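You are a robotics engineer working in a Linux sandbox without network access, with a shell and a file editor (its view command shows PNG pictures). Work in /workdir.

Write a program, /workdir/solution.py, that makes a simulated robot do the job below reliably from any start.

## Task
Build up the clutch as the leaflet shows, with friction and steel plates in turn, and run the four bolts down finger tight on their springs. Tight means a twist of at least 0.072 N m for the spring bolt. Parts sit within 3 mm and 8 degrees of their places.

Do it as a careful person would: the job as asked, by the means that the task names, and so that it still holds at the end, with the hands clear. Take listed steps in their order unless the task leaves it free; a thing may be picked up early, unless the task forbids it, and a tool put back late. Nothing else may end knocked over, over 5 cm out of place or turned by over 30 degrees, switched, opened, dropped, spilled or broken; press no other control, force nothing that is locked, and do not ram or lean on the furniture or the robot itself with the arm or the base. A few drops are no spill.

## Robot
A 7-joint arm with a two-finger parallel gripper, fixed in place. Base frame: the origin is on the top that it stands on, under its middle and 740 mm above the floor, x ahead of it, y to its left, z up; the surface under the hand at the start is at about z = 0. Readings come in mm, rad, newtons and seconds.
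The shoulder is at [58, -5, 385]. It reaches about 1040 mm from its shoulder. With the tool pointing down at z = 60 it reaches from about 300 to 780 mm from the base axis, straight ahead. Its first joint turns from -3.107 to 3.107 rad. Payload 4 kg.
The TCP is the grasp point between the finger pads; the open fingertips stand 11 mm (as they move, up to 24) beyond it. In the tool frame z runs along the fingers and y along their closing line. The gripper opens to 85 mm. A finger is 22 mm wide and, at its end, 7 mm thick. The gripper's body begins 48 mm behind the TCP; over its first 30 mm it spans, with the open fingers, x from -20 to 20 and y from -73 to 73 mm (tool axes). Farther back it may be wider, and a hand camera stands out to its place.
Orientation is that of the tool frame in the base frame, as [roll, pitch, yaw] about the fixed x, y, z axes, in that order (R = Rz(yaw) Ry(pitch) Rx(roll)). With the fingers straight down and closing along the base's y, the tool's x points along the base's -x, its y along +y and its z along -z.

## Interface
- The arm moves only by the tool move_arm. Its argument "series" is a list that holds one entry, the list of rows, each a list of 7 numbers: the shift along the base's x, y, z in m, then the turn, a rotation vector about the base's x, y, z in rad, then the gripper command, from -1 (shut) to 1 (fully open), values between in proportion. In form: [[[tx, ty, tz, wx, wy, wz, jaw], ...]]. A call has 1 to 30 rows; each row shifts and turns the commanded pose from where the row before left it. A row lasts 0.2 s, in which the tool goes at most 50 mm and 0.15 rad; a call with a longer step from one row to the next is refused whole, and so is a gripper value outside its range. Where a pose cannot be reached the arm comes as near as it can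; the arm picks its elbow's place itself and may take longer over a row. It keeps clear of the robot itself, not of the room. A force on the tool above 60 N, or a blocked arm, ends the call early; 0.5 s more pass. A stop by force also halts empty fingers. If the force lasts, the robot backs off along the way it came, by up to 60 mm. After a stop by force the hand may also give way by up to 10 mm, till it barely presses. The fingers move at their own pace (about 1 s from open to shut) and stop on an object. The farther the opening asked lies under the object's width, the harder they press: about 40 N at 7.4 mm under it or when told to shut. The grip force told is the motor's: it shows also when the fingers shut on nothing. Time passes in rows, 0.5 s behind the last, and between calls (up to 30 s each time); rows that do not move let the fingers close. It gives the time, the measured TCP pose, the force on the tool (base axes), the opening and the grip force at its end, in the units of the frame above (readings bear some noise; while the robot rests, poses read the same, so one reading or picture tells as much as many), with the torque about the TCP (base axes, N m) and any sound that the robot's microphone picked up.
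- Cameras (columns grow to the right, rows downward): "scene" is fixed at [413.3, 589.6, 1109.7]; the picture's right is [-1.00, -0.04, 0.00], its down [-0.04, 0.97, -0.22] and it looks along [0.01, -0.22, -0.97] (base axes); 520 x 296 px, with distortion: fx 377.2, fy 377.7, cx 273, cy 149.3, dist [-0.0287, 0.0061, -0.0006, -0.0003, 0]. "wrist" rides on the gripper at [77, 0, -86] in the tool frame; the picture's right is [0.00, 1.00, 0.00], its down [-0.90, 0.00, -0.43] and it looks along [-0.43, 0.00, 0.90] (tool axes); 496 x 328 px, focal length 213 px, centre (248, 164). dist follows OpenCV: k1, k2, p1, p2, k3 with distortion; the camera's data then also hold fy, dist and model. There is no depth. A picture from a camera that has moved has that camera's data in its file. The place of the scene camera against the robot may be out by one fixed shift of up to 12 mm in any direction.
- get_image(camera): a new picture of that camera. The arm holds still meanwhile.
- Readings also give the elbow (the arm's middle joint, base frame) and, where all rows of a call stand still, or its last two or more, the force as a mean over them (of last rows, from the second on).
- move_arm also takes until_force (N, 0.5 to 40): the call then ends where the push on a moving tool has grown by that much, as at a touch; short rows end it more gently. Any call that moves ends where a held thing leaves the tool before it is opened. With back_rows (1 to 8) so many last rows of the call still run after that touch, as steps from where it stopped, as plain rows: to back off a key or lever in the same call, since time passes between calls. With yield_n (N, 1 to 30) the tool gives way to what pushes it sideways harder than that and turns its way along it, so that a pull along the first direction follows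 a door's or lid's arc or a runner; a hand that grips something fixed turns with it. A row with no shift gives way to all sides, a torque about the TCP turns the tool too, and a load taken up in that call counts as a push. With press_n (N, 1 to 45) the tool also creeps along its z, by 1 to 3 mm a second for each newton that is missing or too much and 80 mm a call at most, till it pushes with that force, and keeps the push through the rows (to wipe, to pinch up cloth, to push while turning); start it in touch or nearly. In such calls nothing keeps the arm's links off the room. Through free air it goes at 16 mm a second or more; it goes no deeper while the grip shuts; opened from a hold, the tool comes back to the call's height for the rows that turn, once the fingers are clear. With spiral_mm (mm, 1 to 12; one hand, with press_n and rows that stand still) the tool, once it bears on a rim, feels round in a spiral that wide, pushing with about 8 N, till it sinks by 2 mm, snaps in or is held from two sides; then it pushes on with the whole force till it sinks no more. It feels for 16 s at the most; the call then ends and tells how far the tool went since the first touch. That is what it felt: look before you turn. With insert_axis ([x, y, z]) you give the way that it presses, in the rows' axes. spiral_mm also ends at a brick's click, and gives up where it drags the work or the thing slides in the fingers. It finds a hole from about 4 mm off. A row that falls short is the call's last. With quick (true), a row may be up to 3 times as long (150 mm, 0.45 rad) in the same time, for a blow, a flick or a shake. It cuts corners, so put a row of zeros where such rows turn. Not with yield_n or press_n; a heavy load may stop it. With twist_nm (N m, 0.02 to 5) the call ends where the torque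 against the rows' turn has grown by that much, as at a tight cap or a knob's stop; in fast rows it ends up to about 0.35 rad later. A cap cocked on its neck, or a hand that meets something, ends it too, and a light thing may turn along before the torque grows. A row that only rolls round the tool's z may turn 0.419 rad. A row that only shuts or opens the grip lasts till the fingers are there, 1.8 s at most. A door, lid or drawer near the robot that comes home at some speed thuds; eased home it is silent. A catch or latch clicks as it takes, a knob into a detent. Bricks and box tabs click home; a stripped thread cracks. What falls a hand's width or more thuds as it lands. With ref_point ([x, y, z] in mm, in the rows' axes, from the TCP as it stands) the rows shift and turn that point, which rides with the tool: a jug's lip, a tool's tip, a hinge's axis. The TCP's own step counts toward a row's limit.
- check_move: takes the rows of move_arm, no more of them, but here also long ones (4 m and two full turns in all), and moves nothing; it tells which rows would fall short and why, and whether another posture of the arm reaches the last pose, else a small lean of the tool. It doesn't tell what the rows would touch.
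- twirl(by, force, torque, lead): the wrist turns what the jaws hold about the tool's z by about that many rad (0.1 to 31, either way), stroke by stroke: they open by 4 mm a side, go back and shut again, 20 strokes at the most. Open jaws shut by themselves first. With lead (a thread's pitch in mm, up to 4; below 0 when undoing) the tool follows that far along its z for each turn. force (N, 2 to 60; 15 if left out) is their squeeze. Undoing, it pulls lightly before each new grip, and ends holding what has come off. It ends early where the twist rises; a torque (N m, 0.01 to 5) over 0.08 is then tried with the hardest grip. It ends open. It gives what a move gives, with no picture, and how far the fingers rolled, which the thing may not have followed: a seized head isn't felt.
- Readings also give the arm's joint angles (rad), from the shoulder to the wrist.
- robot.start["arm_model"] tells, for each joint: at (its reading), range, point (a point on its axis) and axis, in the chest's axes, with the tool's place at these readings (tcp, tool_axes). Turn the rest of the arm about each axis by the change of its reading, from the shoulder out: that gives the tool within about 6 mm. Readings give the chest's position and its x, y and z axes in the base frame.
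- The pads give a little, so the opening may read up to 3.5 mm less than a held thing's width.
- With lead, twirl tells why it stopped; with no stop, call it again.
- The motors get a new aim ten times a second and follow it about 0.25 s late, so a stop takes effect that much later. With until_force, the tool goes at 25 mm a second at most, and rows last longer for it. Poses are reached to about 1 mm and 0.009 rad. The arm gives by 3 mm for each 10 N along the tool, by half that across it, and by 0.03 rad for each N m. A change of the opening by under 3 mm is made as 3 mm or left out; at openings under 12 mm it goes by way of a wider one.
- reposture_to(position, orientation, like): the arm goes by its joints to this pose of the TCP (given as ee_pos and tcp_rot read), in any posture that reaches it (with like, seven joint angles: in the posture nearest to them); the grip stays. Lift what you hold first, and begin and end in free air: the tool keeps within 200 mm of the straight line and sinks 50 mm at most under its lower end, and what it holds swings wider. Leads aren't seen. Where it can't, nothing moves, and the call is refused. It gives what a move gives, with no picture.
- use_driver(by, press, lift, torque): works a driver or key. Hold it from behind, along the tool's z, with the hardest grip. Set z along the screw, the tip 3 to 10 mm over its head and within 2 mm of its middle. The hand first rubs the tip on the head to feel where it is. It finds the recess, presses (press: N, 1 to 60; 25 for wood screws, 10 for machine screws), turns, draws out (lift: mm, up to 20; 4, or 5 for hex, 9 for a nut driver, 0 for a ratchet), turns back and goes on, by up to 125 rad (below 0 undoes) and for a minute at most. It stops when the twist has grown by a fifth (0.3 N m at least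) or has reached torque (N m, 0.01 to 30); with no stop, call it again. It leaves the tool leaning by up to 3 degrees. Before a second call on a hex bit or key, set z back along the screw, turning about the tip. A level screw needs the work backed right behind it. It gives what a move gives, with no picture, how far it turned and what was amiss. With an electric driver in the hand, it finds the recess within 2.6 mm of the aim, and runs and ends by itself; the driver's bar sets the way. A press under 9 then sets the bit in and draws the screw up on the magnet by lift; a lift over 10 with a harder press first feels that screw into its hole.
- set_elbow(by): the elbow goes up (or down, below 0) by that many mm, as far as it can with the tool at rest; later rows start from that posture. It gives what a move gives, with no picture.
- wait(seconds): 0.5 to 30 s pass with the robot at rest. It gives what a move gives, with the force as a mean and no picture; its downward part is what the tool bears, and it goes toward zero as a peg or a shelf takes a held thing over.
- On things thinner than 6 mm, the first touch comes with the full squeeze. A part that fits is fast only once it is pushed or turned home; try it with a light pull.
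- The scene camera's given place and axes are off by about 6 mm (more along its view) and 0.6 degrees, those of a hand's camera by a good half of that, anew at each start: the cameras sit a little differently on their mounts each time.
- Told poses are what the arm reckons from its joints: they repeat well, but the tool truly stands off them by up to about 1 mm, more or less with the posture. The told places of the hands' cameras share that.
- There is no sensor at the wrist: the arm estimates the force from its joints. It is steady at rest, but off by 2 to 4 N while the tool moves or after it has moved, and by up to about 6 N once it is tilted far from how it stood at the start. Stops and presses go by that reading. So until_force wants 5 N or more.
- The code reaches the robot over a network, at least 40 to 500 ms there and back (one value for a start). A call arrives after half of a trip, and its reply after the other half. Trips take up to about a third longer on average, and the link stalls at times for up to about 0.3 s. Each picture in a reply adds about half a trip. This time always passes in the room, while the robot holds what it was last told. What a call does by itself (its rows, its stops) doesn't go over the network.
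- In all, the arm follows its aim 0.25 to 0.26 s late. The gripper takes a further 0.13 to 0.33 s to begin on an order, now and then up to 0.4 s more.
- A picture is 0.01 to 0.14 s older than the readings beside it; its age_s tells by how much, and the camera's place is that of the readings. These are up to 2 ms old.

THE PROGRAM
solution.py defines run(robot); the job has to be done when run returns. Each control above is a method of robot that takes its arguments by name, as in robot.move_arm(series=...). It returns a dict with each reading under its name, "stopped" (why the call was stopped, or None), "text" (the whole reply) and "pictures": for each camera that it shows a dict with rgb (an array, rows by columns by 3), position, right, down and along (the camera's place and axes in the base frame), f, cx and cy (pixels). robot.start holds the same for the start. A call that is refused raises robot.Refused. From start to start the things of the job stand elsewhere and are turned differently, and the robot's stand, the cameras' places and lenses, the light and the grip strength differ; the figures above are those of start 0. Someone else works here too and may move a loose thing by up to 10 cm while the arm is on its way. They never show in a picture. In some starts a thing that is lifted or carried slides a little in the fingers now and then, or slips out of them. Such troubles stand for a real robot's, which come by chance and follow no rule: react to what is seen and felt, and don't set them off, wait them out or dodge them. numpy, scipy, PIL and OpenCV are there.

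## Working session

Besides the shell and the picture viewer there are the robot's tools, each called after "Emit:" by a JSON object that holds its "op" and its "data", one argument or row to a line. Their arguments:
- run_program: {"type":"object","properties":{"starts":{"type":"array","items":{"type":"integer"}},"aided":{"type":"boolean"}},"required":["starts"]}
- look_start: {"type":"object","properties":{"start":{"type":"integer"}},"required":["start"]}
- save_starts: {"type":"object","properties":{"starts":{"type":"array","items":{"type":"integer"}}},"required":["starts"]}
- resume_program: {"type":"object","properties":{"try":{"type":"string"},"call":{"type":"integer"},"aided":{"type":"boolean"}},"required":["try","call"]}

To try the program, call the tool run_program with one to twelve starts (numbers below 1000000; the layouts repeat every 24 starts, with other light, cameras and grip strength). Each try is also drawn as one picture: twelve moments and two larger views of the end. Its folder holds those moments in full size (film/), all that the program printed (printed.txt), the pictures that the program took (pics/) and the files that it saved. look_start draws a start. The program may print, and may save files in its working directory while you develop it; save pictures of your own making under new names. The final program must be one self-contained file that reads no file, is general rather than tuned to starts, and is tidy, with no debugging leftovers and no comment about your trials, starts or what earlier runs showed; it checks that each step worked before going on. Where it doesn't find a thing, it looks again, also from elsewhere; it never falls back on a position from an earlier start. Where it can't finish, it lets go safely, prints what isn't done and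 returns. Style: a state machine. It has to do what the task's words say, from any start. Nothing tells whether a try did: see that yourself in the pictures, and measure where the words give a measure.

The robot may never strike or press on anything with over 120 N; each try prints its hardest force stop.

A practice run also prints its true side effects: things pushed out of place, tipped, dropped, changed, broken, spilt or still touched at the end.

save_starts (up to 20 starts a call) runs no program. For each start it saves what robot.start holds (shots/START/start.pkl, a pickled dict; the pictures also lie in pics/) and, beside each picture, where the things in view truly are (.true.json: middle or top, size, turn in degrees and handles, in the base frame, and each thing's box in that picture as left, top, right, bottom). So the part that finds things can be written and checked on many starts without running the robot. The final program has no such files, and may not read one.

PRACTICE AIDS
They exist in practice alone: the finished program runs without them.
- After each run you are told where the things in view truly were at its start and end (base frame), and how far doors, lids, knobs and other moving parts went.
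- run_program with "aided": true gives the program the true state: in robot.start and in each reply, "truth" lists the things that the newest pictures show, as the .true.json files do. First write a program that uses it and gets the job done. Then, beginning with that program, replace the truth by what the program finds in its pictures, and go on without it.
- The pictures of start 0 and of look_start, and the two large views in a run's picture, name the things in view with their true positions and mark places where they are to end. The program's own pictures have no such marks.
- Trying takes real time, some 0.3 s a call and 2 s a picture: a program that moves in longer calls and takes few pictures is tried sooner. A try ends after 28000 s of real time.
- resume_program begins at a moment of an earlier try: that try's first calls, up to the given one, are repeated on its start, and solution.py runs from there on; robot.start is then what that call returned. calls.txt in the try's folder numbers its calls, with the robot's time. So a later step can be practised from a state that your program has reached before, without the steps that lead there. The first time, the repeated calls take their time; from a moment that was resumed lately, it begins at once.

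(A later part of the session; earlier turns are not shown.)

```bash
cd /workdir && cat src/j_job.py src/i_hand.py
```

```text
# ---------------------------------------------------------------------------------------------
# The job
# ---------------------------------------------------------------------------------------------

STEPS = [FRICTION, STEEL] * 3 + [FRICTION, PRESSURE, BEARING, PIN] + [SPRING] * 4 + [BOLT] * 4
PATIENCE = 40                                # picks and troubles that one step may take


def seat(bench, kind):
    """The target in the clutch for the next part of a kind. The posts are filled crosswise."""
    def poses(z, count, place=(0, 0)):
        return [bench.basket @ level(*place[:2], z, 2 * PI * k / count) for k in range(count)]

    done = len(bench.fitted(kind))
    if kind in RINGS:
        height = FLANGE_TOP + PLATE_PAIR * done + 3 * (kind is STEEL)
        return Target("basket", poses(RIM_TOP + 5, kind.repeats), 12, POST_TOP, fall=RIM_TOP + 5 - height)
    if kind is PRESSURE:
        return Target("basket", poses(PLATE_SEAT, 4), 8, POST_TOP, 0.5, snug=True)
    if kind is BEARING:
        return Target("basket", poses(BEARING_SEAT, 8), 3.5, POST_TOP, 0.3, snug=True, press=2)
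    if kind is PIN:
        return Target("basket", poses(PIN_SEAT, 8), 6, POST_TOP, 0.3, snug=True)
    if kind is SPRING:
        return Target("basket", poses(SPRING_SEAT, 24, POSTS[done]), 10, SPRING_TOP, 0.4, snug=True)
    return Target("basket", poses(THREAD_START, 24, POSTS[done]), 2, THREAD_START + 4, 0.27, [HEAD_PINCH],
                  snug=True, press=4)


def seat_pose(bench, kind):
    target = seat(bench, kind)
    return target.poses[0].shifted(-target.fall * UP)


def parking(bench, part, tilts, drop=10):
    """The target for laying a part aside at one of some tilts.

    A ring goes onto free rails, as a steel plate cannot be pinched off the bare mat. A lying part
    is to point sideways from the arm, where the hand can lean to take it again.
    """
    if part.kind in RINGS:
        others = [other.middle for other in bench.loose(*PLATES) if other is not part]
        spots = [spot for spot in bench.rests if all(flat_distance(spot, other) > 120 for other in others)]
        floor, tilts = RAIL_TOP + 6, [np.eye(3)]
    else:
        spots, floor = bench.free_spots(part.kind.radius + 25, bench.basket((0, 270, 0)), part)[:2], 0.5
    turns = [rot_z(yaw) @ tilt for yaw in TURNS[::2] for tilt in tilts]
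    return Target("bench", [part.kind.resting(spot, R, floor) for spot in spots for R in turns
                            if abs(R[:2, 2] @ unit((spot - SHOULDER)[:2])) < 0.55], drop, 24)


def targets(bench, part, wanted):
    """Where a part may go next, the most useful first.

    One that cannot be fitted as it lies is turned up by stages: on the mat, and a bolt at last
    in the block's wide hole. One that is not wanted yet is laid aside.
    """
    kind, tilt = part.kind, np.degrees(part.pose.tilt)
    if wanted and (kind in PLATES or tilt < 20):
        yield seat(bench, kind)
    if kind is BOLT and tilt < 85:
        yield Target("block", [bench.block @ level(*WIDE_HOLE, yaw) for yaw in TURNS], 9, 27, snug=True)
    for rest in {BOLT: (61, 110), PIN: (0, 90, 120)}.get(kind, (0,)):
        if rest < tilt - 20 or kind.circles is not None:
            sides = (-1, 1) if rest else (1,)
            yield parking(bench, part, [rot_y(np.radians(side * rest)) for side in sides])
    if kind not in PLATES:
        yield replace(parking(bench, part, [part.pose.R]), pinches=rough_pinches(part))


def fallbacks(bench, part, grip, target):
    """Where a held part may go after a trouble: the target again, then aside or back."""
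    yield from (target, target)
    yield parking(bench, part, [grip.start.R], 25)
    yield Target("bench", [grip.start.shifted(UP)], 25, grip.start.p[2] + 24, PI / 2)


class Job:
    """The state machine. Each state is a method that returns the next state."""

    def __init__(self, robot):
        self.bench = Bench(min(265, robot.start["ee_pos"][2] - 40))
        self.arm = Arm(robot, self.airspace)
        self.eyes = Eyes(self.arm, self.bench)
        self.hand = Hand(self.arm, self.eyes, self.bench)
        self.part = self.grip = self.target = self.fallbacks = None
        self.pictures = []                   # close pictures of the part that is being worked on
        self.hints = {}                      # for a kind, where a missing part was last known
        self.searches = {}                   # for a kind, the searches to be made before going on
        self.surveys = itertools.cycle(((300, 0.0), (210, 0.3), (420, -0.2)))
        self.effort = 0                      # picks and troubles since the last part was fitted

    @property
    def steps_left(self):
        left = list(STEPS)
        for part in self.bench.fitted():
            left.remove(part.kind)
        return left

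    def airspace(self):
        return self.bench.airspace(None if self.arm.load is None else self.part)

    def run(self, state):
        while state is not None:
            try:
                state = state()
            except Exception as trouble:
                print(f"Trouble: {trouble}")
                self.effort += 1
                state = self.dropped if isinstance(trouble, Dropped) else self.recover
            if state is not None and self.effort > PATIENCE:
                state = self.give_up

    def learn(self):
        """Finds the station and takes stock of the parts."""
        self.eyes.learn_station()
        return self.choose

    def choose(self):
        """Picks the part to work on: the next that is wanted, or a plate that lies on it."""
        bench, self.grip = self.bench, None
        for bolt in bench.fitted(BOLT):
            if not bolt.tight:
                self.part = bolt
                return self.check
        if not self.steps_left:
            return self.finish
        for plate in bench.loose(PRESSURE):
            hidden = [kind for kind in RINGS if bench.missing(kind)]
            covers = any(flat_distance(ring.middle, plate.middle) < 118 for ring in bench.loose(*RINGS))
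            if 6 < plate.pose.p[2] < 40 and (covers or hidden) and self.steps_left[0] in RINGS:
                self.hints.update((kind, plate.middle) for kind in hidden)
                self.part = plate
                return self.inspect
        kind = self.steps_left[0]
        if not bench.loose(kind) or bench.missing(kind) and self.searches.get(kind, 0) > 0:
            return self.search
        self.part = min(bench.loose(kind), key=self.bother)
        return self.inspect

    def bother(self, part):
        """A rank for parts of a kind: one that is in the way goes first, one that fails last."""
        in_the_way = (flat_distance(part.middle, self.bench.block(WIDE_HOLE)) < 12
                      or flat_distance(part.middle, self.bench.basket.p) < 60)
        return (not in_the_way, not part.guessed, part.failures // 3, part is not self.part,
                flat_distance(part.middle, self.arm.pose.p))

    def search(self):
        """Looks for a missing part: round its last place, else all over, and at last on its seat."""
        bench, eyes, kind = self.bench, self.eyes, self.steps_left[0]
        self.part = None
        self.searches[kind] = self.searches.get(kind, 0) - 1
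        self.arm.open_wide()
        if kind not in PLATES:
            eyes.follow_block()
        near = kind in self.hints
        if near:
            pictures = eyes.look_about(self.hints.pop(kind) * [1, 1, 0])
        else:
            radius, turn = next(self.surveys)
            pictures = eyes.survey(radius, turn) + eyes.look_about(bench.basket.p)
            bench.overview = pictures if radius == 300 else bench.overview
        found = bench.take_stock(pictures, [kind])
        for part in found:
            part.guessed = True
        if found or near:
            return self.choose
        bench.empty.clear()
        self.effort += 2
        self.part = Part(kind, seat_pose(bench, kind), guessed=True)
        bench.parts.append(self.part)
        return self.check

    def inspect(self):
        """Measures the part in close pictures."""
        part = self.part
        self.arm.open_wide()
        self.pictures = self.eyes.inspect(part, 2.1 * self.effort if part.failures else None)
        if self.pictures is not None:
            part.guessed = False
            if part.failures % 3 == 2 or part.kind is BOLT and 0.3 < part.pose.tilt < 1.5:
                self.eyes.follow_block()
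            return self.plan
        self.bench.parts.remove(part)
        self.bench.empty.append((part.kind, part.middle))
        if not part.guessed:
            self.hints[part.kind], self.searches[part.kind] = part.middle, 3
        raise Trouble(f"the {part.kind.name} is not where it was thought to be")

    def plan(self):
        """Finds a target for the part and a grip that suits it."""
        bench, part = self.bench, self.part
        clutter = bench.clutter(self.pictures, part.middle)
        for margin in (0, 4):
            planner = Planner(self.arm, bench, part, [Shrunk(clutter, margin)])
            for target in targets(bench, part, part.kind is self.steps_left[0]):
                grip = planner.plan(target) if target.poses else None
                if grip is not None:
                    self.grip, self.target, self.fallbacks = grip, target, fallbacks(bench, part, grip, target)
                    return self.pick
        raise NoWay(f"no way to grip the {part.kind.name}")

    def pick(self):
        self.effort += 1
        self.hand.pick(self.part, self.grip)
        return self.put

    def put(self):
        self.hand.put(self.part, self.grip, self.target)
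        return self.check if self.target.name == "basket" else self.choose

    def check(self):
        """Looks whether the part sits on its seat."""
        part, self.grip = self.part, None
        if not part.fitted:
            part.pose = seat_pose(self.bench, part.kind)
        self.arm.open_wide()
        pose, was_fitted = self.eyes.verify(part), part.fitted
        part.fitted = part.measured = part.sits_at(pose)
        if part.fitted:
            if not was_fitted:
                self.effort, part.guessed = 0, False
                self.bench.empty.clear()
            if part.kind is not BOLT:
                return self.choose
            part.tight &= pose.p[2] < BOLT_SEAT + 3
            part.pose = level(*part.pose.p[:2], max(pose.p[2], BOLT_SEAT))
            return self.choose if part.tight else self.tighten
        self.effort += 1
        part.failures += 1
        if pose is None:
            return self.inspect
        part.pose, part.measured, self.pictures = pose, True, []
        centred = flat_distance(pose.p, self.bench.basket.p) < 8
        return self.ease if part.kind in RINGS and centred and part.failures % 4 else self.plan

    def ease(self):
        """Works a ring that has stuck on the basket down onto its seat."""
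        self.hand.ease(self.part, seat_pose(self.bench, self.part.kind))
        return self.check

    def tighten(self):
        self.effort += 2
        self.part.tight = self.hand.run_down(self.part)
        return self.check

    def dropped(self):
        """Takes a part that has slipped out to lie under the hand, or on its seat if that is near."""
        part = self.part
        place = (self.arm.pose @ self.grip.hold.inverse)(part.kind.middle)
        home = seat_pose(self.bench, part.kind)
        if flat_distance(place, home.p) < (60 if part.kind in PLATES else 20):
            part.pose = home
        else:
            height = RIM_TOP if flat_distance(place, self.bench.basket.p) < 55 else 12
            part.pose = level(*place[:2], height - part.kind.middle[2])
        return self.recover

    def recover(self):
        """Gets the hand clear after a trouble. A held part goes to the next of its fallbacks."""
        arm, bench, part = self.arm, self.bench, self.part
        if bench.block is None:
            return self.learn
        if arm.load is None and self.grip is not None and arm.opening < self.grip.gape - 3:
            arm.set_jaws(self.grip.gape)
        if arm.pose.p[2] < 200:
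            with contextlib.suppress(Trouble):
                arm.lift(45)
        if part not in bench.loose():
            return self.choose
        part.failures += 1
        if arm.load is None:
            near = flat_distance(part.pose.p, seat_pose(bench, part.kind).p) < 8
            return self.check if near and part.kind is self.steps_left[0] else self.choose
        self.target = next(self.fallbacks, None)
        if self.target is not None:
            return self.put
        self.set_down()
        return self.choose

    def set_down(self):
        """Lowers the held part onto whatever is under it and lets it go."""
        arm, part = self.arm, self.part
        arm.lower(arm.pose.shifted(-arm.pose.p[2] * UP), 6)
        part.pose = arm.pose @ self.grip.hold.inverse
        self.hand.let_go(self.grip.pinch.width + LET_GO)
        arm.lift(50)

    def finish(self):
        """Checks that the turning has left the pin in its place, and draws the hand back."""
        bench = self.bench
        self.part, = bench.fitted(PIN)
        if not self.part.sits_at(self.eyes.verify(self.part)):
            return self.check
        self.eyes.look_round([(bench.basket.p, 400, 0.1)])
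        print("The clutch is built up and its four bolts are finger tight.")
        return None

    def give_up(self):
        """Lets go safely and says what is not done."""
        try:
            if self.arm.load is not None:
                self.set_down()
            self.arm.lift(40)
        except Trouble as trouble:
            print(f"Trouble: {trouble}")
        left = [f"fit a {kind.name}" for kind in self.steps_left]
        left += ["tighten a bolt"] * (BOLT.count - sum(bolt.tight for bolt in self.bench.fitted(BOLT)))
        print("Not done: " + ", ".join(left or ["the last check"]))
        return None


def run(robot):
    job = Job(robot)
    job.run(job.learn)
# ---------------------------------------------------------------------------------------------
# Taking parts, putting them down and turning the bolts
# ---------------------------------------------------------------------------------------------

THREAD_PITCH = 1.0
TWIST = 0.18                                 # N m: finger tight, with a margin over the 0.072 asked for


class Hand:
    """Carries out planned grips, trimming each by a picture taken just before it."""

    def __init__(self, arm, eyes, bench):
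        self.arm, self.eyes, self.bench = arm, eyes, bench

    def reach(self, part, grip):
        """Brings the open fingers round a part; returns the part's pose."""
        arm, bench, kind = self.arm, self.bench, part.kind
        part.shunned.append(grip.start.R @ grip.hold.R)
        arm.set_jaws(grip.gape)
        back = way_up(grip.start.R @ grip.hold.R)
        arm.travel((grip.start @ grip.hold).shifted(HOVER * back))
        lying = 0.3 < grip.start.tilt < 2.8
        free = freedoms((4, 4, 2, 0.02, 0.02, 0.04) if kind in PLATES else (4, 4, 0, 0, 0, 0.15 * lying))
        pose, quality = refit(kind, [self.eyes.snap()], grip.start, free, bench.hiders(part.middle, part),
                              bench.alike(part), kind is BOLT and grip.start.tilt < 0.1)
        note("hover", kind.name, quality, pose.offset_from(grip.start))
        if quality < 0.45 or flat_distance(pose.p, grip.start.p) > 7:
            raise Trouble(f"the {kind.name} is not seen where it was")
        tool = pose @ grip.hold
        arm.settle(tool.shifted(24 * back))
        on_floor = kind in RINGS and grip.hold(finger_points(20))[:, 2].min() > 0
        beyond = 4 * on_floor
        short = arm.lower(tool.shifted(-beyond * UP), 7) - beyond
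        if short > 2.5:
            raise Trouble(f"the fingers met something beside the {kind.name}")
        if arm.stopped and not on_floor:
            arm.lift(1)
        return pose

    def pick(self, part, grip):
        arm, kind = self.arm, part.kind
        part.measured = False
        pose = self.reach(part, grip)
        arm.set_jaws(0)
        note("grip", arm.opening, grip.pinch.width, arm.pose.offset_from(pose @ grip.hold))
        if not (-4 if grip.pinch.sure else -10) < arm.opening - grip.pinch.width < 3 or arm.opening < 3:
            raise Trouble(f"the {kind.name} was not gripped as planned")
        grip.hold = pose.inverse @ arm.pose
        grip.hold.p += grip.hold.R[:, 1] * ((grip.pinch.frame.p - grip.hold.p) @ grip.hold.R[:, 1])
        self.take_load(part, grip)
        if arm.line(arm.pose.shifted(12 * UP), 5, touch=18):
            self.let_go(grip.gape)
            raise Trouble(f"the {kind.name} is caught on something")
        arm.lift(HOVER - 4)
        taken = grip.hold
        seen = self.check_hold(part, grip, self.eyes.snap(), 0.5 if kind in PLATES else 0.62) > 0.5
        if kind in PLATES and not (seen and angle_between(taken.R, grip.hold.R) < 0.2):
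            arm.lower((pose @ taken).shifted(UP), 6)
            part.pose = pose
            self.let_go(grip.gape)
            raise Trouble(f"the {kind.name} has slid in the fingers and is put back")
        part.shunned.pop()

    def take_load(self, part, grip):
        kind = part.kind
        balls = (np.c_[(kind.radius - 7) * heading(TURNS), np.full(24, 9.0)] if kind in PLATES
                 else np.array([[*kind.middle, 16]]))
        self.arm.load = np.c_[grip.hold.local(balls[:, :3]), balls[:, 3]]
        part.pose = self.arm.pose @ grip.hold.inverse

    def check_hold(self, part, grip, picture, least):
        """Finds how the part sits in the fingers; returns how well it is seen there."""
        tool, kind = picture.tool, part.kind
        pose = tool @ grip.hold.inverse

        def fit(spread, handicap):
            found, quality = refit(kind, [picture], pose, freedoms(spread, tool.R), [], self.bench.alike(part))
            return found, quality - handicap

        if kind in PLATES:
            fits, pivot = [fit((4, 2, 4, 0.06, 0.1, 0.06), 0)], tool @ level(0, 0, 18)
            for pitch, x, z, roll in itertools.product((0, -0.25, 0.25, -0.5, 0.5), (0, -6, 6), (0, 5), (0, -0.12, 0.12)):
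                if max(quality for _, quality in fits) < 0.62:
                    slid = pivot @ Pose(vec(x, 0, z), rot(vec(roll, pitch, 0))) @ pivot.inverse @ pose
                    found, quality = trim_flat(kind, [picture], slid, [])
                    fits.append((found, quality - 0.04 - (abs(tool.local(found.p)[1] - tool.local(pose.p)[1]) > 8)))
        else:
            fits = [fit((3, 0.5, 0.3, 0, 0, 0), 0), fit((3, 0.5, 2, 0, 0.15, 0), 0.05)]
        found, quality = max(fits, key=lambda item: item[1])
        note("hold", kind.name, len(fits), fits[0][1], quality, found.offset_from(pose).reshape(2, 3) @ tool.R, self.arm.opening)
        if grip.pinch.sure and quality > least:
            grip.hold = found.inverse @ tool
        self.take_load(part, grip)
        return quality

    def put(self, part, grip, target):
        """Carries the held part to a target, lowers it there and lets it go."""
        arm, kind = self.arm, part.kind
        target = replace(target, drop=target.drop + 2.5, lean=target.lean + 0.2)
        planner = Planner(arm, self.bench, part)
        _, choice = planner.best_goal(grip.pinch, grip.hold, target)
        if choice is None:
            raise NoWay(f"the {kind.name} cannot be put on the {target.name} as it is held")
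        goal, rise = choice
        lowest = min(goal(kind.points())[:, 2].min(), (goal @ grip.hold)(finger_points(20))[:, 2].min())
        clear = max(target.top - lowest, rise)
        arm.travel((goal @ grip.hold).shifted((clear + 16) * UP))
        if target.name != "bench":
            picture = self.eyes.snap()
            quality = self.check_hold(part, grip, picture, 0.43)
            if quality <= 0.43 and (kind in PLATES or quality > 0.1):       # under that, glare has hidden it
                raise Trouble(f"the {kind.name} is not seen in the fingers")
            rise = planner.rises(grip.pinch, grip.hold, [goal], target.drop)[0]
            if rise > target.drop:
                raise Trouble(f"the {kind.name} has slid in the fingers")
            goal = self.eyes.drift(picture, target.name, part) @ goal
        tool = (goal @ grip.hold).shifted(rise * UP)
        arm.settle(tool.shifted((clear - rise + 4) * UP))
        part.pose = goal.shifted(-target.fall * UP)
        self.insert(part, grip, tool, target)
        self.let_go(grip.pinch.width + LET_GO)
        self.rise_over(target.top)

    def insert(self, part, grip, tool, target):
        """Lowers the hand to a pose, feeling for the way in if the part meets a rim."""
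        arm = self.arm
        short = arm.lower(tool.shifted(-target.press * UP), 6)
        note("down", bool(arm.stopped), arm.pose.offset_from(tool), arm.force)
        if target.snug and short > 1.5:
            arm.call("move_arm", series=[arm.still(2)], press_n=9, spiral_mm=4, insert_axis=[0, 0, -1])
            note("spiral", arm.pose.offset_from(tool), arm.force, arm.stopped[:150])
        if target.name != "bench" and (arm.pose.p[2] > tool.p[2] + 4 or flat_distance(arm.pose.p, tool.p) > 5.5):
            raise Trouble(f"the {part.kind.name} did not go in")
        if part.kind is BOLT and target.name == "basket" and not self.thread_holds(grip):
            raise Trouble("the bolt's thread has not caught")

    def thread_holds(self, grip):
        """Gives the held bolt a first turn and tries it with a light pull."""
        arm = self.arm
        start = arm.pose
        axis = Pose(start(grip.hold.inverse.p))
        arm.line(axis.turned(-0.6) @ axis.inverse @ start, touch=15)
        arm.line(arm.pose.shifted(9 * UP), 3, touch=14)
        note("pull", arm.pose.offset_from(start), arm.force, arm.stopped[:60])
        return arm.pose.p[2] < start.p[2] + 3

    def let_go(self, opening):
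        self.arm.load = None
        self.arm.set_jaws(opening)

    def rise_over(self, top):
        """Lifts the hand straight up till the fingertips are well over a height."""
        arm = self.arm
        arm.lift(max(top + 20 - arm.pose(finger_points(round(arm.opening)))[:, 2].min(), 20))

    def ease(self, ring, seat):
        """Presses lightly on a ring that has stuck above its seat, and works it into line."""
        arm = self.arm
        tools = [Pose(ring.middle + finger_reach(85) * UP, tool_down(yaw)) for yaw in TURNS]
        _, best = Planner(arm, self.bench, ring).cheapest(tools, np.zeros(len(tools)))
        if best is None:
            raise NoWay(f"the {ring.kind.name} is out of reach")
        arm.open_wide()
        arm.travel(tools[best].shifted((POST_TOP + 10 - ring.middle[2]) * UP))
        arm.settle(tools[best].shifted(12 * UP))
        arm.lower(tools[best].shifted(-4 * UP), 6)
        sunk, period = min(arm.pose.p[2], tools[best].p[2]) - 2.5, 2 * PI / ring.kind.repeats
        turn = wrap(seat.yaw - ring.pose.yaw, period)
        strokes = [arm.rows_to(arm.pose.nudged(np.r_[(seat.p - ring.pose.p)[:2], 0, 0, 0, turn]), 1)]
        strokes += [[[0, 0, 0, 0, 0, side * 3 * STEP_RAD, 1.0]] * 4 for side in [1] + [-1] * int(period / 0.1 + 1)]
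        for rows in strokes:
            arm.call("move_arm", series=[rows + arm.still(1)], press_n=5)
            note("ease", np.degrees(turn), arm.pose.offset_from(tools[best]), arm.force, arm.stopped[:100])
            if arm.pose.p[2] < sunk or arm.stopped:
                break
        self.rise_over(POST_TOP)

    def run_down(self, bolt):
        """Turns a bolt down by its head; tells whether the twist has risen to tight."""
        arm = self.arm
        hold = Pose((3.5 + finger_reach(HEAD_PINCH.width)) * UP, tool_down(0))
        _, grip = Planner(arm, self.bench, bolt).best_grip(HEAD_PINCH, hold)
        if grip is None:
            raise NoWay("no way to turn a bolt")
        height, stops = self.reach(bolt, grip).p[2], 0
        bolt.shunned.pop()
        for _ in range(10):
            reading = arm.call("twirl", by=8, force=15, torque=TWIST, lead=THREAD_PITCH)
            arm.jaw = arm.opening / 42.5 - 1
            note("twirl", reading["fingers rolled"], arm.pose((0, 0, 20)) - bolt.pose.p, np.degrees(lean_of(arm.pose.R)), arm.opening, arm.stopped[:100])
            height = max(height - THREAD_PITCH * abs(reading["fingers rolled"]) / (2 * PI), BOLT_SEAT)
            stops = stops + 1 if "torque asked" in arm.stopped else 0
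            head = arm.pose((0, 0, hold.p[2] - 6))
            arm.line(Pose(vec(*head[:2], height + hold.p[2]), swing(arm.pose.axis, -UP) @ arm.pose.R), 4, touch=12)
            if stops == 2:
                break
        self.rise_over(bolt.pose.p[2] + 10)
        bolt.pose = level(*bolt.pose.p[:2], height)
        return stops == 2
```

```bash
cd /workdir && grep -h REFUSED runs/02[4-6]_start*/printed.txt | wc -l; for s in 121 125 126 122; do echo == $s; grep REFUSED runs/026_start$s/printed.txt; done; python t41.py
```

```text
71
== 121
#478 REFUSED [1.58, 0.74, -0.57, 1.95, -2.14, -0.78, 0.89] [1.11, 0.86, -0.27, 1.85, -1.43, 0.24, 0.29] [-34.0, 426.0, 150.0] [97.0, 586.0, 134.0] True  it found no way there; nothing moved
== 125
#25 REFUSED [1.42, 0.96, -0.0, 0.69, -0.07, 1.54, 2.11] [1.55, 0.42, 0.0, 1.71, -0.08, 1.05, 2.02] [131.0, 641.0, 296.0] [44.0, 429.0, 296.0] False  it found no way there; nothing moved
#498 REFUSED [1.31, 0.74, 0.0, 1.96, -0.33, 0.54, -0.92] [1.22, 0.71, 0.01, 2.12, 1.62, -0.08, -1.49] [114.0, 400.0, 110.0] [205.0, 442.0, 110.0] True  it found no way there; nothing moved
#533 REFUSED [1.17, 0.79, -0.5, 2.05, 1.02, 0.26, 0.15] [1.19, 0.84, 0.0, 2.28, 1.46, -0.68, -0.03] [44.0, 460.0, 110.0] [10.0, 395.0, 110.0] True  it found no way there; nothing moved
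#566 REFUSED [1.01, 0.8, -0.24, 2.0, 1.16, 0.09, 0.07] [0.45, 0.8, 0.0, 2.24, 1.75, -0.81, -0.15] [228.0, 477.0, 100.0] [250.0, 338.0, 150.0] True  it found no way there; nothing moved
#651 REFUSED [1.24, 0.72, 0.02, 2.29, -1.23, -0.36, 0.3] [1.23, 0.87, 0.0, 1.69, -0.33, 0.93, -0.46] [291.0, 338.0, 110.0] [118.0, 404.0, 110.0] True  it found no way there; nothing moved
#679 REFUSED [1.58, 0.68, -0.06, 2.18, -2.02, -0.29, 1.05] [1.05, 0.81, 0.0, 1.97, -1.35, 0.46, 0.28] [104.0, 397.0, 110.0] [186.0, 489.0, 110.0] True  it found no way there; nothing moved
#799 REFUSED [1.5, 0.77, -0.52, 2.14, -1.83, -0.62, 0.73] [1.17, 0.82, 0.0, 1.96, -1.35, 0.46, 0.14] [16.0, 393.0, 110.0] [130.0, 504.0, 110.0] True  it found no way there; nothing moved
== 126
#25 REFUSED [1.42, 0.96, -0.02, 0.68, -0.05, 1.54, 2.1] [1.55, 0.42, 0.0, 1.71, -0.08, 1.05, 2.03] [132.0, 641.0, 296.0] [44.0, 429.0, 296.0] False  it found no way there; nothing moved
#458 REFUSED [1.0, 0.66, -0.02, 1.87, 0.11, 0.68, 0.62] [1.09, 0.68, 0.01, 1.99, 2.08, -0.05, -1.03] [295.0, 348.0, 150.0] [299.0, 483.0, 150.0] True  it found no way there; nothing moved
#496 REFUSED [1.0, 0.71, -0.23, 1.88, 1.2, 0.16, 0.04] [0.45, 0.65, 0.0, 2.22, 1.9, -0.85, -0.36] [294.0, 533.0, 169.0] [251.0, 338.0, 200.0] True  it found no way there; nothing moved
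#606 REFUSED [1.53, 0.74, -0.5, 1.91, -2.21, -0.76, 0.98] [1.02, 0.91, -0.26, 1.72, -1.42, 0.32, 0.29] [5.0, 447.0, 150.0] [151.0, 633.0, 146.0] True  it found no way there; nothing moved
== 122
#414 REFUSED [0.15, 0.81, -0.48, 2.04, -2.27, -1.1, 0.07] [0.08, 0.96, -0.25, 1.57, -1.14, 0.27, 0.02] [369.0, 8.0, 150.0] [686.0, 272.0, 136.0] True  it found no way there; nothing moved
#489 REFUSED [0.66, 0.64, -0.01, 2.25, -1.87, -0.56, 0.48] [0.34, 0.91, 0.0, 1.63, -0.95, 0.6, 0.24] [428.0, 97.0, 150.0] [547.0, 327.0, 116.0] True  it found no way there; nothing moved
#688 REFUSED [0.37, 0.6, -0.06, 2.1, -2.48, -0.48, 1.18] [-0.51, 0.76, 0.0, 2.02, -1.55, 0.34, 0.52] [445.0, 86.0, 150.0] [549.0, -155.0, 123.0] True  it found no way there; nothing moved
#1110 REFUSED [0.39, 0.72, -0.02, 2.05, 0.66, 0.45, 0.99] [-0.46, 0.8, 0.0, 2.2, 1.72, -0.6, -0.25] [454.0, 82.0, 110.0] [458.0, -4.0, 110.0] True  it found no way there; nothing moved
#1311 REFUSED [-0.21, 0.6, 0.01, 2.09, -0.6, 0.48, -1.23] [-0.09, 0.7, 0.0, 2.21, -1.38, -0.17, -0.61] [460.0, -8.0, 150.0] [480.0, -89.0, 107.0] True  it found no way there; nothing moved
#1402 REFUSED [-0.32, 0.81, 0.02, 1.83, 0.54, 0.16, 0.5] [-0.54, 0.85, 0.0, 2.19, 1.71, -0.69, -0.17] [584.0, -211.0, 111.0] [455.0, -8.0, 110.0] True  it found no way there; nothing moved
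#1437 REFUSED [-1.12, 0.64, -0.55, 2.0, 1.34, 0.35, 0.23] [-1.39, 0.64, -0.3, 2.16, 1.83, -0.27, -0.0] [450.0, -361.0, 200.0] [351.0, -351.0, 167.0] True  it found no way there; nothing moved
#1523 REFUSED [-0.34, 0.87, -0.0, 1.9, -1.08, 0.56, 0.12] [-0.46, 0.65, 0.0, 2.4, -2.17, -0.32, 0.28] [544.0, -12.0, 92.0] [254.0, -184.0, 110.0] True  it found no way there; nothing moved
121 prev q [[1.6, 0.9, -0.5, 2.0, -1.9, -0.7, 0.6], [1.6, 0.9, -0.5, 2.0, -1.9, -0.7, 0.7], [-0.0, 1.7, -1.2, 1.7, -2.4, -1.1, 1.6]]
 postures here [(np.float64(0.07), [0.6, 1.2, 0.0, 1.7, -0.7, 1.2, -0.2]), (np.float64(0.39), [0.4, 1.2, -0.4, 1.7, -0.4, 1.0, -0.5]), (np.float64(0.45), [0.9, 1.2, 0.4, 1.7, -1.0, 1.4, -0.0]), (np.float64(0.7), [0.2, 1.3, -0.7, 1.7, -0.0, 0.9, -0.9])]
 elbow [[478. -24. 342.]] wrist [[449. 276. 253.]] link 48.630712444818656 lean [54.00652928]
 q [-0.   1.7 -1.3  1.7 -2.4 -1.1  1.6] goal [ 1.3  0.7 -0.   2.2  0.9  0.2  1.3]
   1:-66/48 2:-62/48 2:-90/48 3:-90/48 4:-90/48 2:-51/48 2:-92/48 3:-92/48 4:-92/48 2:-41/48 2:-91/48 3:-91/48 4:-91/48 2:-37/48 2:-92/48 3:-92/48 4:-92/48 2:-41/48 2:-116/48 3:-116/48 4:-116/48 2:-36/48 2:-137/48 3:-137/48 4:-137/48
 q [-0.1  1.5 -1.4  1.7 -2.6 -1.2  1.5] goal [ 1.3  0.7 -0.   2.2  0.9  0.2  1.3]
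   1:-20/68 2:-19/68 2:-76/68 3:-76/68 4:-76/68 2:-14/68 2:-76/68 3:-76/68 4:-76/68 2:-12/68 2:-76/68 3:-76/68 4:-76/68 2:-15/68 2:-86/68 3:-86/68 4:-86/68 2:-5/68 2:-101/68 3:-101/68 4:-101/68 2:4/68 2:-115/68 3:-115/68 4:-115/68
125 prev q [[1.6, 0.9, -0.4, 2.2, -1.6, -0.6, 0.5], [1.5, 0.9, -0.5, 2.2, -1.7, -0.6, 0.6], [-0.2, 1.7, -1.2, 1.7, -2.5, -1.0, 1.6]]
 postures here [(np.float64(0.09), [0.5, 1.2, 0.0, 1.7, -0.9, 1.1, -0.3]), (np.float64(0.4), [0.2, 1.2, -0.4, 1.7, -0.5, 0.9, -0.5]), (np.float64(0.46), [0.7, 1.2, 0.4, 1.7, -1.1, 1.4, -0.1]), (np.float64(0.71), [0.0, 1.3, -0.7, 1.7, -0.1, 0.8, -0.9])]
 elbow [[472. -83. 355.]] wrist [[477. 215. 254.]] link 51.60992396319129 lean [53.97519971]
 q [-0.2  1.7 -1.2  1.7 -2.5 -1.   1.6] goal [ 1.2  0.7 -0.   2.1  0.7  0.2  1.6]
   1:-66/51 2:-61/51 2:-29/51 3:-29/51 4:-29/51 2:-51/51 2:-31/51 3:-31/51 4:-31/51 2:-40/51 2:-73/51 3:-73/51 4:-73/51 2:-38/51 2:-72/51 3:-72/51 4:-72/51 2:-41/51 2:-96/51 3:-96/51 4:-96/51 2:-41/51 2:-117/51 3:-117/51 4:-117/51
 q [-0.2  1.4 -1.4  1.8 -2.6 -1.1  1.5] goal [ 1.2  0.7 -0.   2.1  0.7  0.2  1.6]
   1:-19/71 2:-15/71 2:22/71 3:22/71 4:22/71 2:-16/71 2:22/71 3:22/71 4:22/71 2:-15/71 2:22/71 3:22/71 4:22/71 2:-4/71 2:-68/71 3:-68/71 4:-68/71 2:2/71 2:-82/71 3:-82/71 4:-82/71 2:3/71 2:-97/71 3:-97/71 4:-97/71
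126 prev q [[1.6, 0.9, -0.5, 1.9, -1.9, -0.7, 0.7], [1.5, 0.9, -0.5, 1.9, -1.9, -0.7, 0.7], [-0.0, 1.8, -1.4, 1.4, -2.4, -1.3, 1.7]]
 postures here [(np.float64(0.07), [0.5, 1.2, -0.0, 1.5, -0.7, 1.3, -0.3]), (np.float64(0.39), [0.3, 1.3, -0.4, 1.5, -0.4, 1.2, -0.6]), (np.float64(0.44), [0.7, 1.3, 0.4, 1.5, -0.9, 1.5, -0.1]), (np.float64(0.7), [0.2, 1.4, -0.7, 1.5, -0.0, 1.1, -0.8])]
 elbow [[471. -31. 298.]] wrist [[515. 274. 235.]] link 38.61700971085206 lean [57.78321139]
 q [-0.   1.8 -1.4  1.4 -2.4 -1.3  1.7] goal [ 1.2  0.7 -0.   2.1  0.7  0.2  1.6]
   1:-74/38 2:-69/38 2:-113/38 3:-113/38 4:-113/38 2:-59/38 2:-102/38 3:-102/38 4:-102/38 2:-49/38 2:-108/38 3:-108/38 4:-108/38 2:-39/38 2:-116/38 3:-116/38 4:-116/38 2:-37/38 2:-127/38 3:-127/38 4:-127/38 2:-36/38 2:-144/38 3:-144/38 4:-144/38
 q [-0.1  1.6 -1.5  1.5 -2.6 -1.4  1.5] goal [ 1.2  0.7 -0.   2.1  0.7  0.2  1.6]
   1:-33/57 2:-27/57 2:-101/57 3:-101/57 4:-101/57 2:-13/57 2:-101/57 3:-101/57 4:-101/57 2:-14/57 2:-101/57 3:-101/57 4:-101/57 2:-11/57 2:-104/57 3:-104/57 4:-104/57 2:-2/57 2:-112/57 3:-112/57 4:-112/57 2:-2/57 2:-124/57 3:-124/57 4:-124/57
```

```bash
cd /workdir && ls runs/026_start121 | head -20; sed -n 470,490p runs/026_start121/calls.txt | cut -c1-400; grep -h REFUSED runs/02[3-6]_start*/printed.txt | cut -c1-150 | awk 'NR%2==0' | head -40
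```

```text
calls.txt
ck.pkl
film
film.png
log.pkl
ov.pkl
pics
printed.txt
solution.py
470 865.8 s get_image
471 867.2 s move_arm
472 869.0 s move_arm
473 870.5 s move_arm
474 871.9 s move_arm
475 872.9 s move_arm
476 873.2 s get_image
477 875.3 s reposture_to
478 875.9 s check_move
479 878.4 s move_arm
480 879.4 s move_arm
481 879.7 s check_move
482 882.4 s move_arm
483 883.4 s move_arm
484 883.8 s check_move
485 885.2 s move_arm
486 886.2 s move_arm
487 886.5 s get_image
488 887.9 s move_arm
489 889.7 s move_arm
490 891.0 s move_arm
#601 REFUSED [1.68, 0.84, -0.04, 1.89, 0.07, 0.42, 0.87] [1.08, 0.95, 0.0, 2.17, 1.55, -0.85, -0.01] [2.0, 436.0, 71.0] [21.0, 424.0, 110.0] True  it 
#705 REFUSED [1.54, 0.85, -0.47, 2.16, 1.0, 0.76, -0.1] [1.57, 0.34, -0.0, 2.28, -0.0, 0.52, 0.09] [56.0, 295.0, 88.0] [59.0, 296.0, 200.0] False  it 
#807 REFUSED [1.05, 0.82, -0.2, 1.92, 1.34, 0.0, -0.12] [0.54, 0.66, 0.0, 2.19, 2.05, -0.91, -0.36] [225.0, 531.0, 108.0] [202.0, 339.0, 200.0] True  
#923 REFUSED [-0.18, 1.46, -1.3, 1.92, -2.53, -0.86, 1.39] [-0.12, 1.19, -1.12, 1.92, -1.38, 0.03, 0.13] [210.0, 338.0, 163.0] [400.0, 488.0, 244.0] T
#761 REFUSED [-0.18, 0.86, 0.03, 2.09, -1.62, -0.64, 0.31] [-0.74, 0.84, 0.0, 1.66, -0.23, 0.8, -0.66] [432.0, -269.0, 110.0] [431.0, -270.0, 110.0] F
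#528 REFUSED [1.65, 0.76, -0.49, 1.84, -2.26, -0.8, 0.95] [0.89, 0.86, -0.26, 1.89, -1.41, 0.18, 0.38] [-45.0, 449.0, 150.0] [234.0, 537.0, 115.0] Tru
#671 REFUSED [1.48, 0.69, -0.6, 2.1, -2.04, -0.72, 0.84] [0.82, 0.82, -0.28, 2.01, -1.32, 0.25, 0.34] [5.0, 394.0, 150.0] [201.0, 479.0, 116.0] True  
#841 REFUSED [1.34, 0.77, -0.52, 2.16, -1.83, -0.63, 0.66] [0.86, 0.73, -0.0, 2.13, -1.16, 0.41, 0.09] [81.0, 386.0, 110.0] [235.0, 380.0, 110.0] True
#961 REFUSED [1.47, 0.7, -0.58, 2.05, -2.11, -0.73, 0.84] [0.81, 0.83, -0.28, 1.99, -1.35, 0.24, 0.34] [11.0, 401.0, 150.0] [217.0, 488.0, 115.0] True
#1119 REFUSED [1.58, 0.83, -0.04, 1.95, 0.36, 0.49, 0.61] [1.16, 0.85, 0.0, 2.26, 1.5, -0.68, -0.05] [87.0, 391.0, 70.0] [19.0, 395.0, 110.0] True  it
#463 REFUSED [1.65, 0.83, 0.0, 1.95, 0.18, 0.52, 0.39] [1.05, 0.85, 0.0, 2.21, 1.67, -0.69, -0.14] [58.0, 379.0, 71.0] [60.0, 396.0, 110.0] True  it f
#466 REFUSED [0.41, 0.71, -0.01, 2.09, 0.72, 0.41, 1.0] [-0.59, 0.67, 0.01, 2.19, 2.11, -0.21, -0.18] [445.0, 88.0, 110.0] [418.0, -178.0, 110.0] True
#504 REFUSED [-0.14, 0.81, 0.03, 2.01, -0.05, 0.49, -0.04] [0.42, 0.88, 0.0, 1.97, -1.82, -0.7, 0.46] [407.0, -50.0, 70.0] [535.0, -1.0, 110.0] True  
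#849 REFUSED [0.04, 0.8, 0.01, 2.33, -2.14, -0.81, 0.02] [-0.18, 0.57, 0.66, 2.31, -0.61, 0.5, -1.78] [256.0, -182.0, 149.0] [279.0, -192.0, 150.0] Fa
#602 REFUSED [-0.7, 0.85, 0.03, 1.87, -0.23, 0.57, -0.45] [-0.1, 0.84, 0.0, 2.27, -1.51, -0.68, 0.05] [386.0, -240.0, 71.0] [381.0, -227.0, 110.0] Tru
#1093 REFUSED [-0.04, 0.94, -0.0, 1.96, -2.11, -0.89, 0.3] [-0.16, 0.9, 0.0, 1.8, -1.05, 0.02, 0.16] [396.0, -218.0, 110.0] [650.0, -87.0, 83.0] True 
#633 REFUSED [0.22, 0.63, 0.08, 2.21, 2.3, -1.02, -0.27] [0.95, 0.68, 0.04, 2.01, 1.33, -0.08, 0.18] [253.0, 221.0, 208.0] [373.0, 443.0, 155.0] True 
#859 REFUSED [0.8, 0.88, -0.0, 1.76, 0.29, 0.59, 0.88] [0.34, 0.98, 0.0, 2.06, 1.87, -0.71, -0.15] [409.0, 294.0, 70.0] [322.0, 295.0, 66.0] True  it 
#919 REFUSED [0.07, 0.67, -0.04, 1.93, 1.13, 0.09, 0.26] [-0.63, 0.65, 0.0, 2.27, 2.11, -0.91, -0.26] [628.0, 36.0, 174.0] [380.0, 26.0, 200.0] True  
#505 REFUSED [1.54, 0.92, -0.44, 1.84, 0.78, 0.72, 0.19] [1.2, 0.84, 0.0, 2.25, 1.47, -0.68, -0.06] [-10.0, 413.0, 71.0] [9.0, 404.0, 110.0] True  it 
#654 REFUSED [1.59, 0.8, -0.1, 2.16, -1.86, -0.33, 0.64] [0.46, 1.09, 0.0, 1.73, -0.84, 1.18, -0.29] [101.0, 388.0, 72.0] [259.0, 338.0, 110.0] True  
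#874 REFUSED [0.82, 0.8, -0.48, 2.0, 0.94, 0.26, 0.34] [0.45, 0.91, 0.0, 2.22, 1.65, -0.79, -0.01] [216.0, 449.0, 110.0] [249.0, 337.0, 110.0] True  i
#447 REFUSED [1.0, 0.84, -0.02, 1.89, 0.16, 0.48, 0.55] [1.16, 0.91, 0.0, 2.12, 1.58, -0.76, -0.18] [294.0, 349.0, 70.0] [18.0, 446.0, 110.0] True  it
#486 REFUSED [0.82, 0.77, -0.5, 1.89, 1.05, 0.34, 0.23] [0.45, 0.8, 0.0, 2.24, 1.74, -0.82, -0.13] [266.0, 502.0, 150.0] [247.0, 339.0, 150.0] True  i
#701 REFUSED [1.36, 0.83, -0.51, 1.94, -2.0, -0.69, 0.94] [0.92, 0.95, -0.24, 1.84, -1.44, 0.25, 0.33] [73.0, 454.0, 110.0] [203.0, 545.0, 80.0] True 
#826 REFUSED [0.82, 0.76, -0.52, 1.92, 1.07, 0.33, 0.22] [0.46, 0.8, 0.0, 2.25, 1.73, -0.81, -0.14] [252.0, 491.0, 150.0] [247.0, 339.0, 150.0] True  
#22 REFUSED [1.4, 0.8, -0.04, 1.0, -0.04, 1.38, 2.12] [1.55, 0.32, 0.0, 1.87, -0.09, 0.99, 2.03] [130.0, 591.0, 296.0] [43.0, 379.0, 296.0] False  it 
#25 REFUSED [1.42, 0.96, -0.02, 0.69, -0.05, 1.54, 2.1] [1.56, 0.42, 0.0, 1.71, -0.09, 1.05, 2.02] [129.0, 641.0, 296.0] [43.0, 429.0, 296.0] False  i
#75 REFUSED [1.01, 0.56, 0.04, 2.27, -1.17, -0.08, 0.66] [0.82, 0.81, 0.0, 1.64, -0.24, 0.77, -1.04] [317.0, 336.0, 150.0] [353.0, 393.0, 127.0] True 
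#885 REFUSED [0.96, 0.86, -0.46, 1.92, 1.55, 0.27, -1.3] [1.12, 0.94, 0.0, 2.12, 1.57, -0.82, -0.11] [209.0, 526.0, 110.0] [22.0, 444.0, 110.0] True  
#1013 REFUSED [1.53, 0.74, -0.5, 1.9, -2.22, -0.76, 0.97] [0.99, 0.86, -0.26, 1.83, -1.51, 0.21, 0.3] [4.0, 445.0, 150.0] [182.0, 584.0, 131.0] True  
#1217 REFUSED [1.47, 0.74, -0.57, 1.97, -2.08, -0.73, 1.04] [1.38, 0.91, -0.27, 1.58, -0.94, 0.45, 0.64] [4.0, 445.0, 150.0] [-84.0, 633.0, 164.0] Tru
#26 REFUSED [0.51, 0.03, -0.02, 2.26, -0.21, 1.0, 2.36] [1.44, 0.29, 0.0, 1.91, -0.1, 0.93, 1.36] [212.0, 152.0, 297.0] [84.0, 382.0, 296.0] False  it
#492 REFUSED [0.63, 0.52, 0.01, 1.93, 0.12, 0.68, -1.49] [1.42, 0.28, 0.0, 1.92, 0.08, 0.99, -2.25] [410.0, 221.0, 199.0] [131.0, 350.0, 296.0] False 
#146 REFUSED [0.36, 0.55, 0.05, 2.31, -1.44, -0.08, 1.11] [0.21, 0.6, -0.0, 2.03, 0.01, 0.52, 0.57] [451.0, 94.0, 150.0] [444.0, 80.0, 150.0] True  it
#561 REFUSED [1.03, 0.69, 0.03, 1.38, 1.42, 0.22, -0.08] [1.06, 0.61, 0.0, 1.57, 1.88, -0.58, -0.4] [544.0, 644.0, 405.0] [249.0, 673.0, 358.0] True  
#25 REFUSED [1.5, 0.94, 0.0, 0.73, -0.07, 1.51, 2.04] [1.67, 0.42, 0.0, 1.7, -0.09, 1.05, 1.91] [81.0, 642.0, 296.0] [-8.0, 430.0, 296.0] False  it fo
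#482 REFUSED [0.95, 0.08, -0.07, 2.21, -0.06, 0.89, -0.98] [1.65, 0.43, 0.0, 1.69, 0.09, 1.03, -1.7] [179.0, 229.0, 288.0] [48.0, 441.0, 296.0] False 
#1276 REFUSED [0.74, 0.8, -0.03, 1.75, 0.24, 0.71, 0.7] [0.2, 0.85, 0.0, 2.17, 1.53, -0.67, -0.19] [407.0, 278.0, 110.0] [407.0, 266.0, 110.0] True  i
#478 REFUSED [1.58, 0.74, -0.57, 1.95, -2.14, -0.78, 0.89] [1.11, 0.86, -0.27, 1.85, -1.43, 0.24, 0.29] [-34.0, 426.0, 150.0] [97.0, 586.0, 134.0] Tru
```

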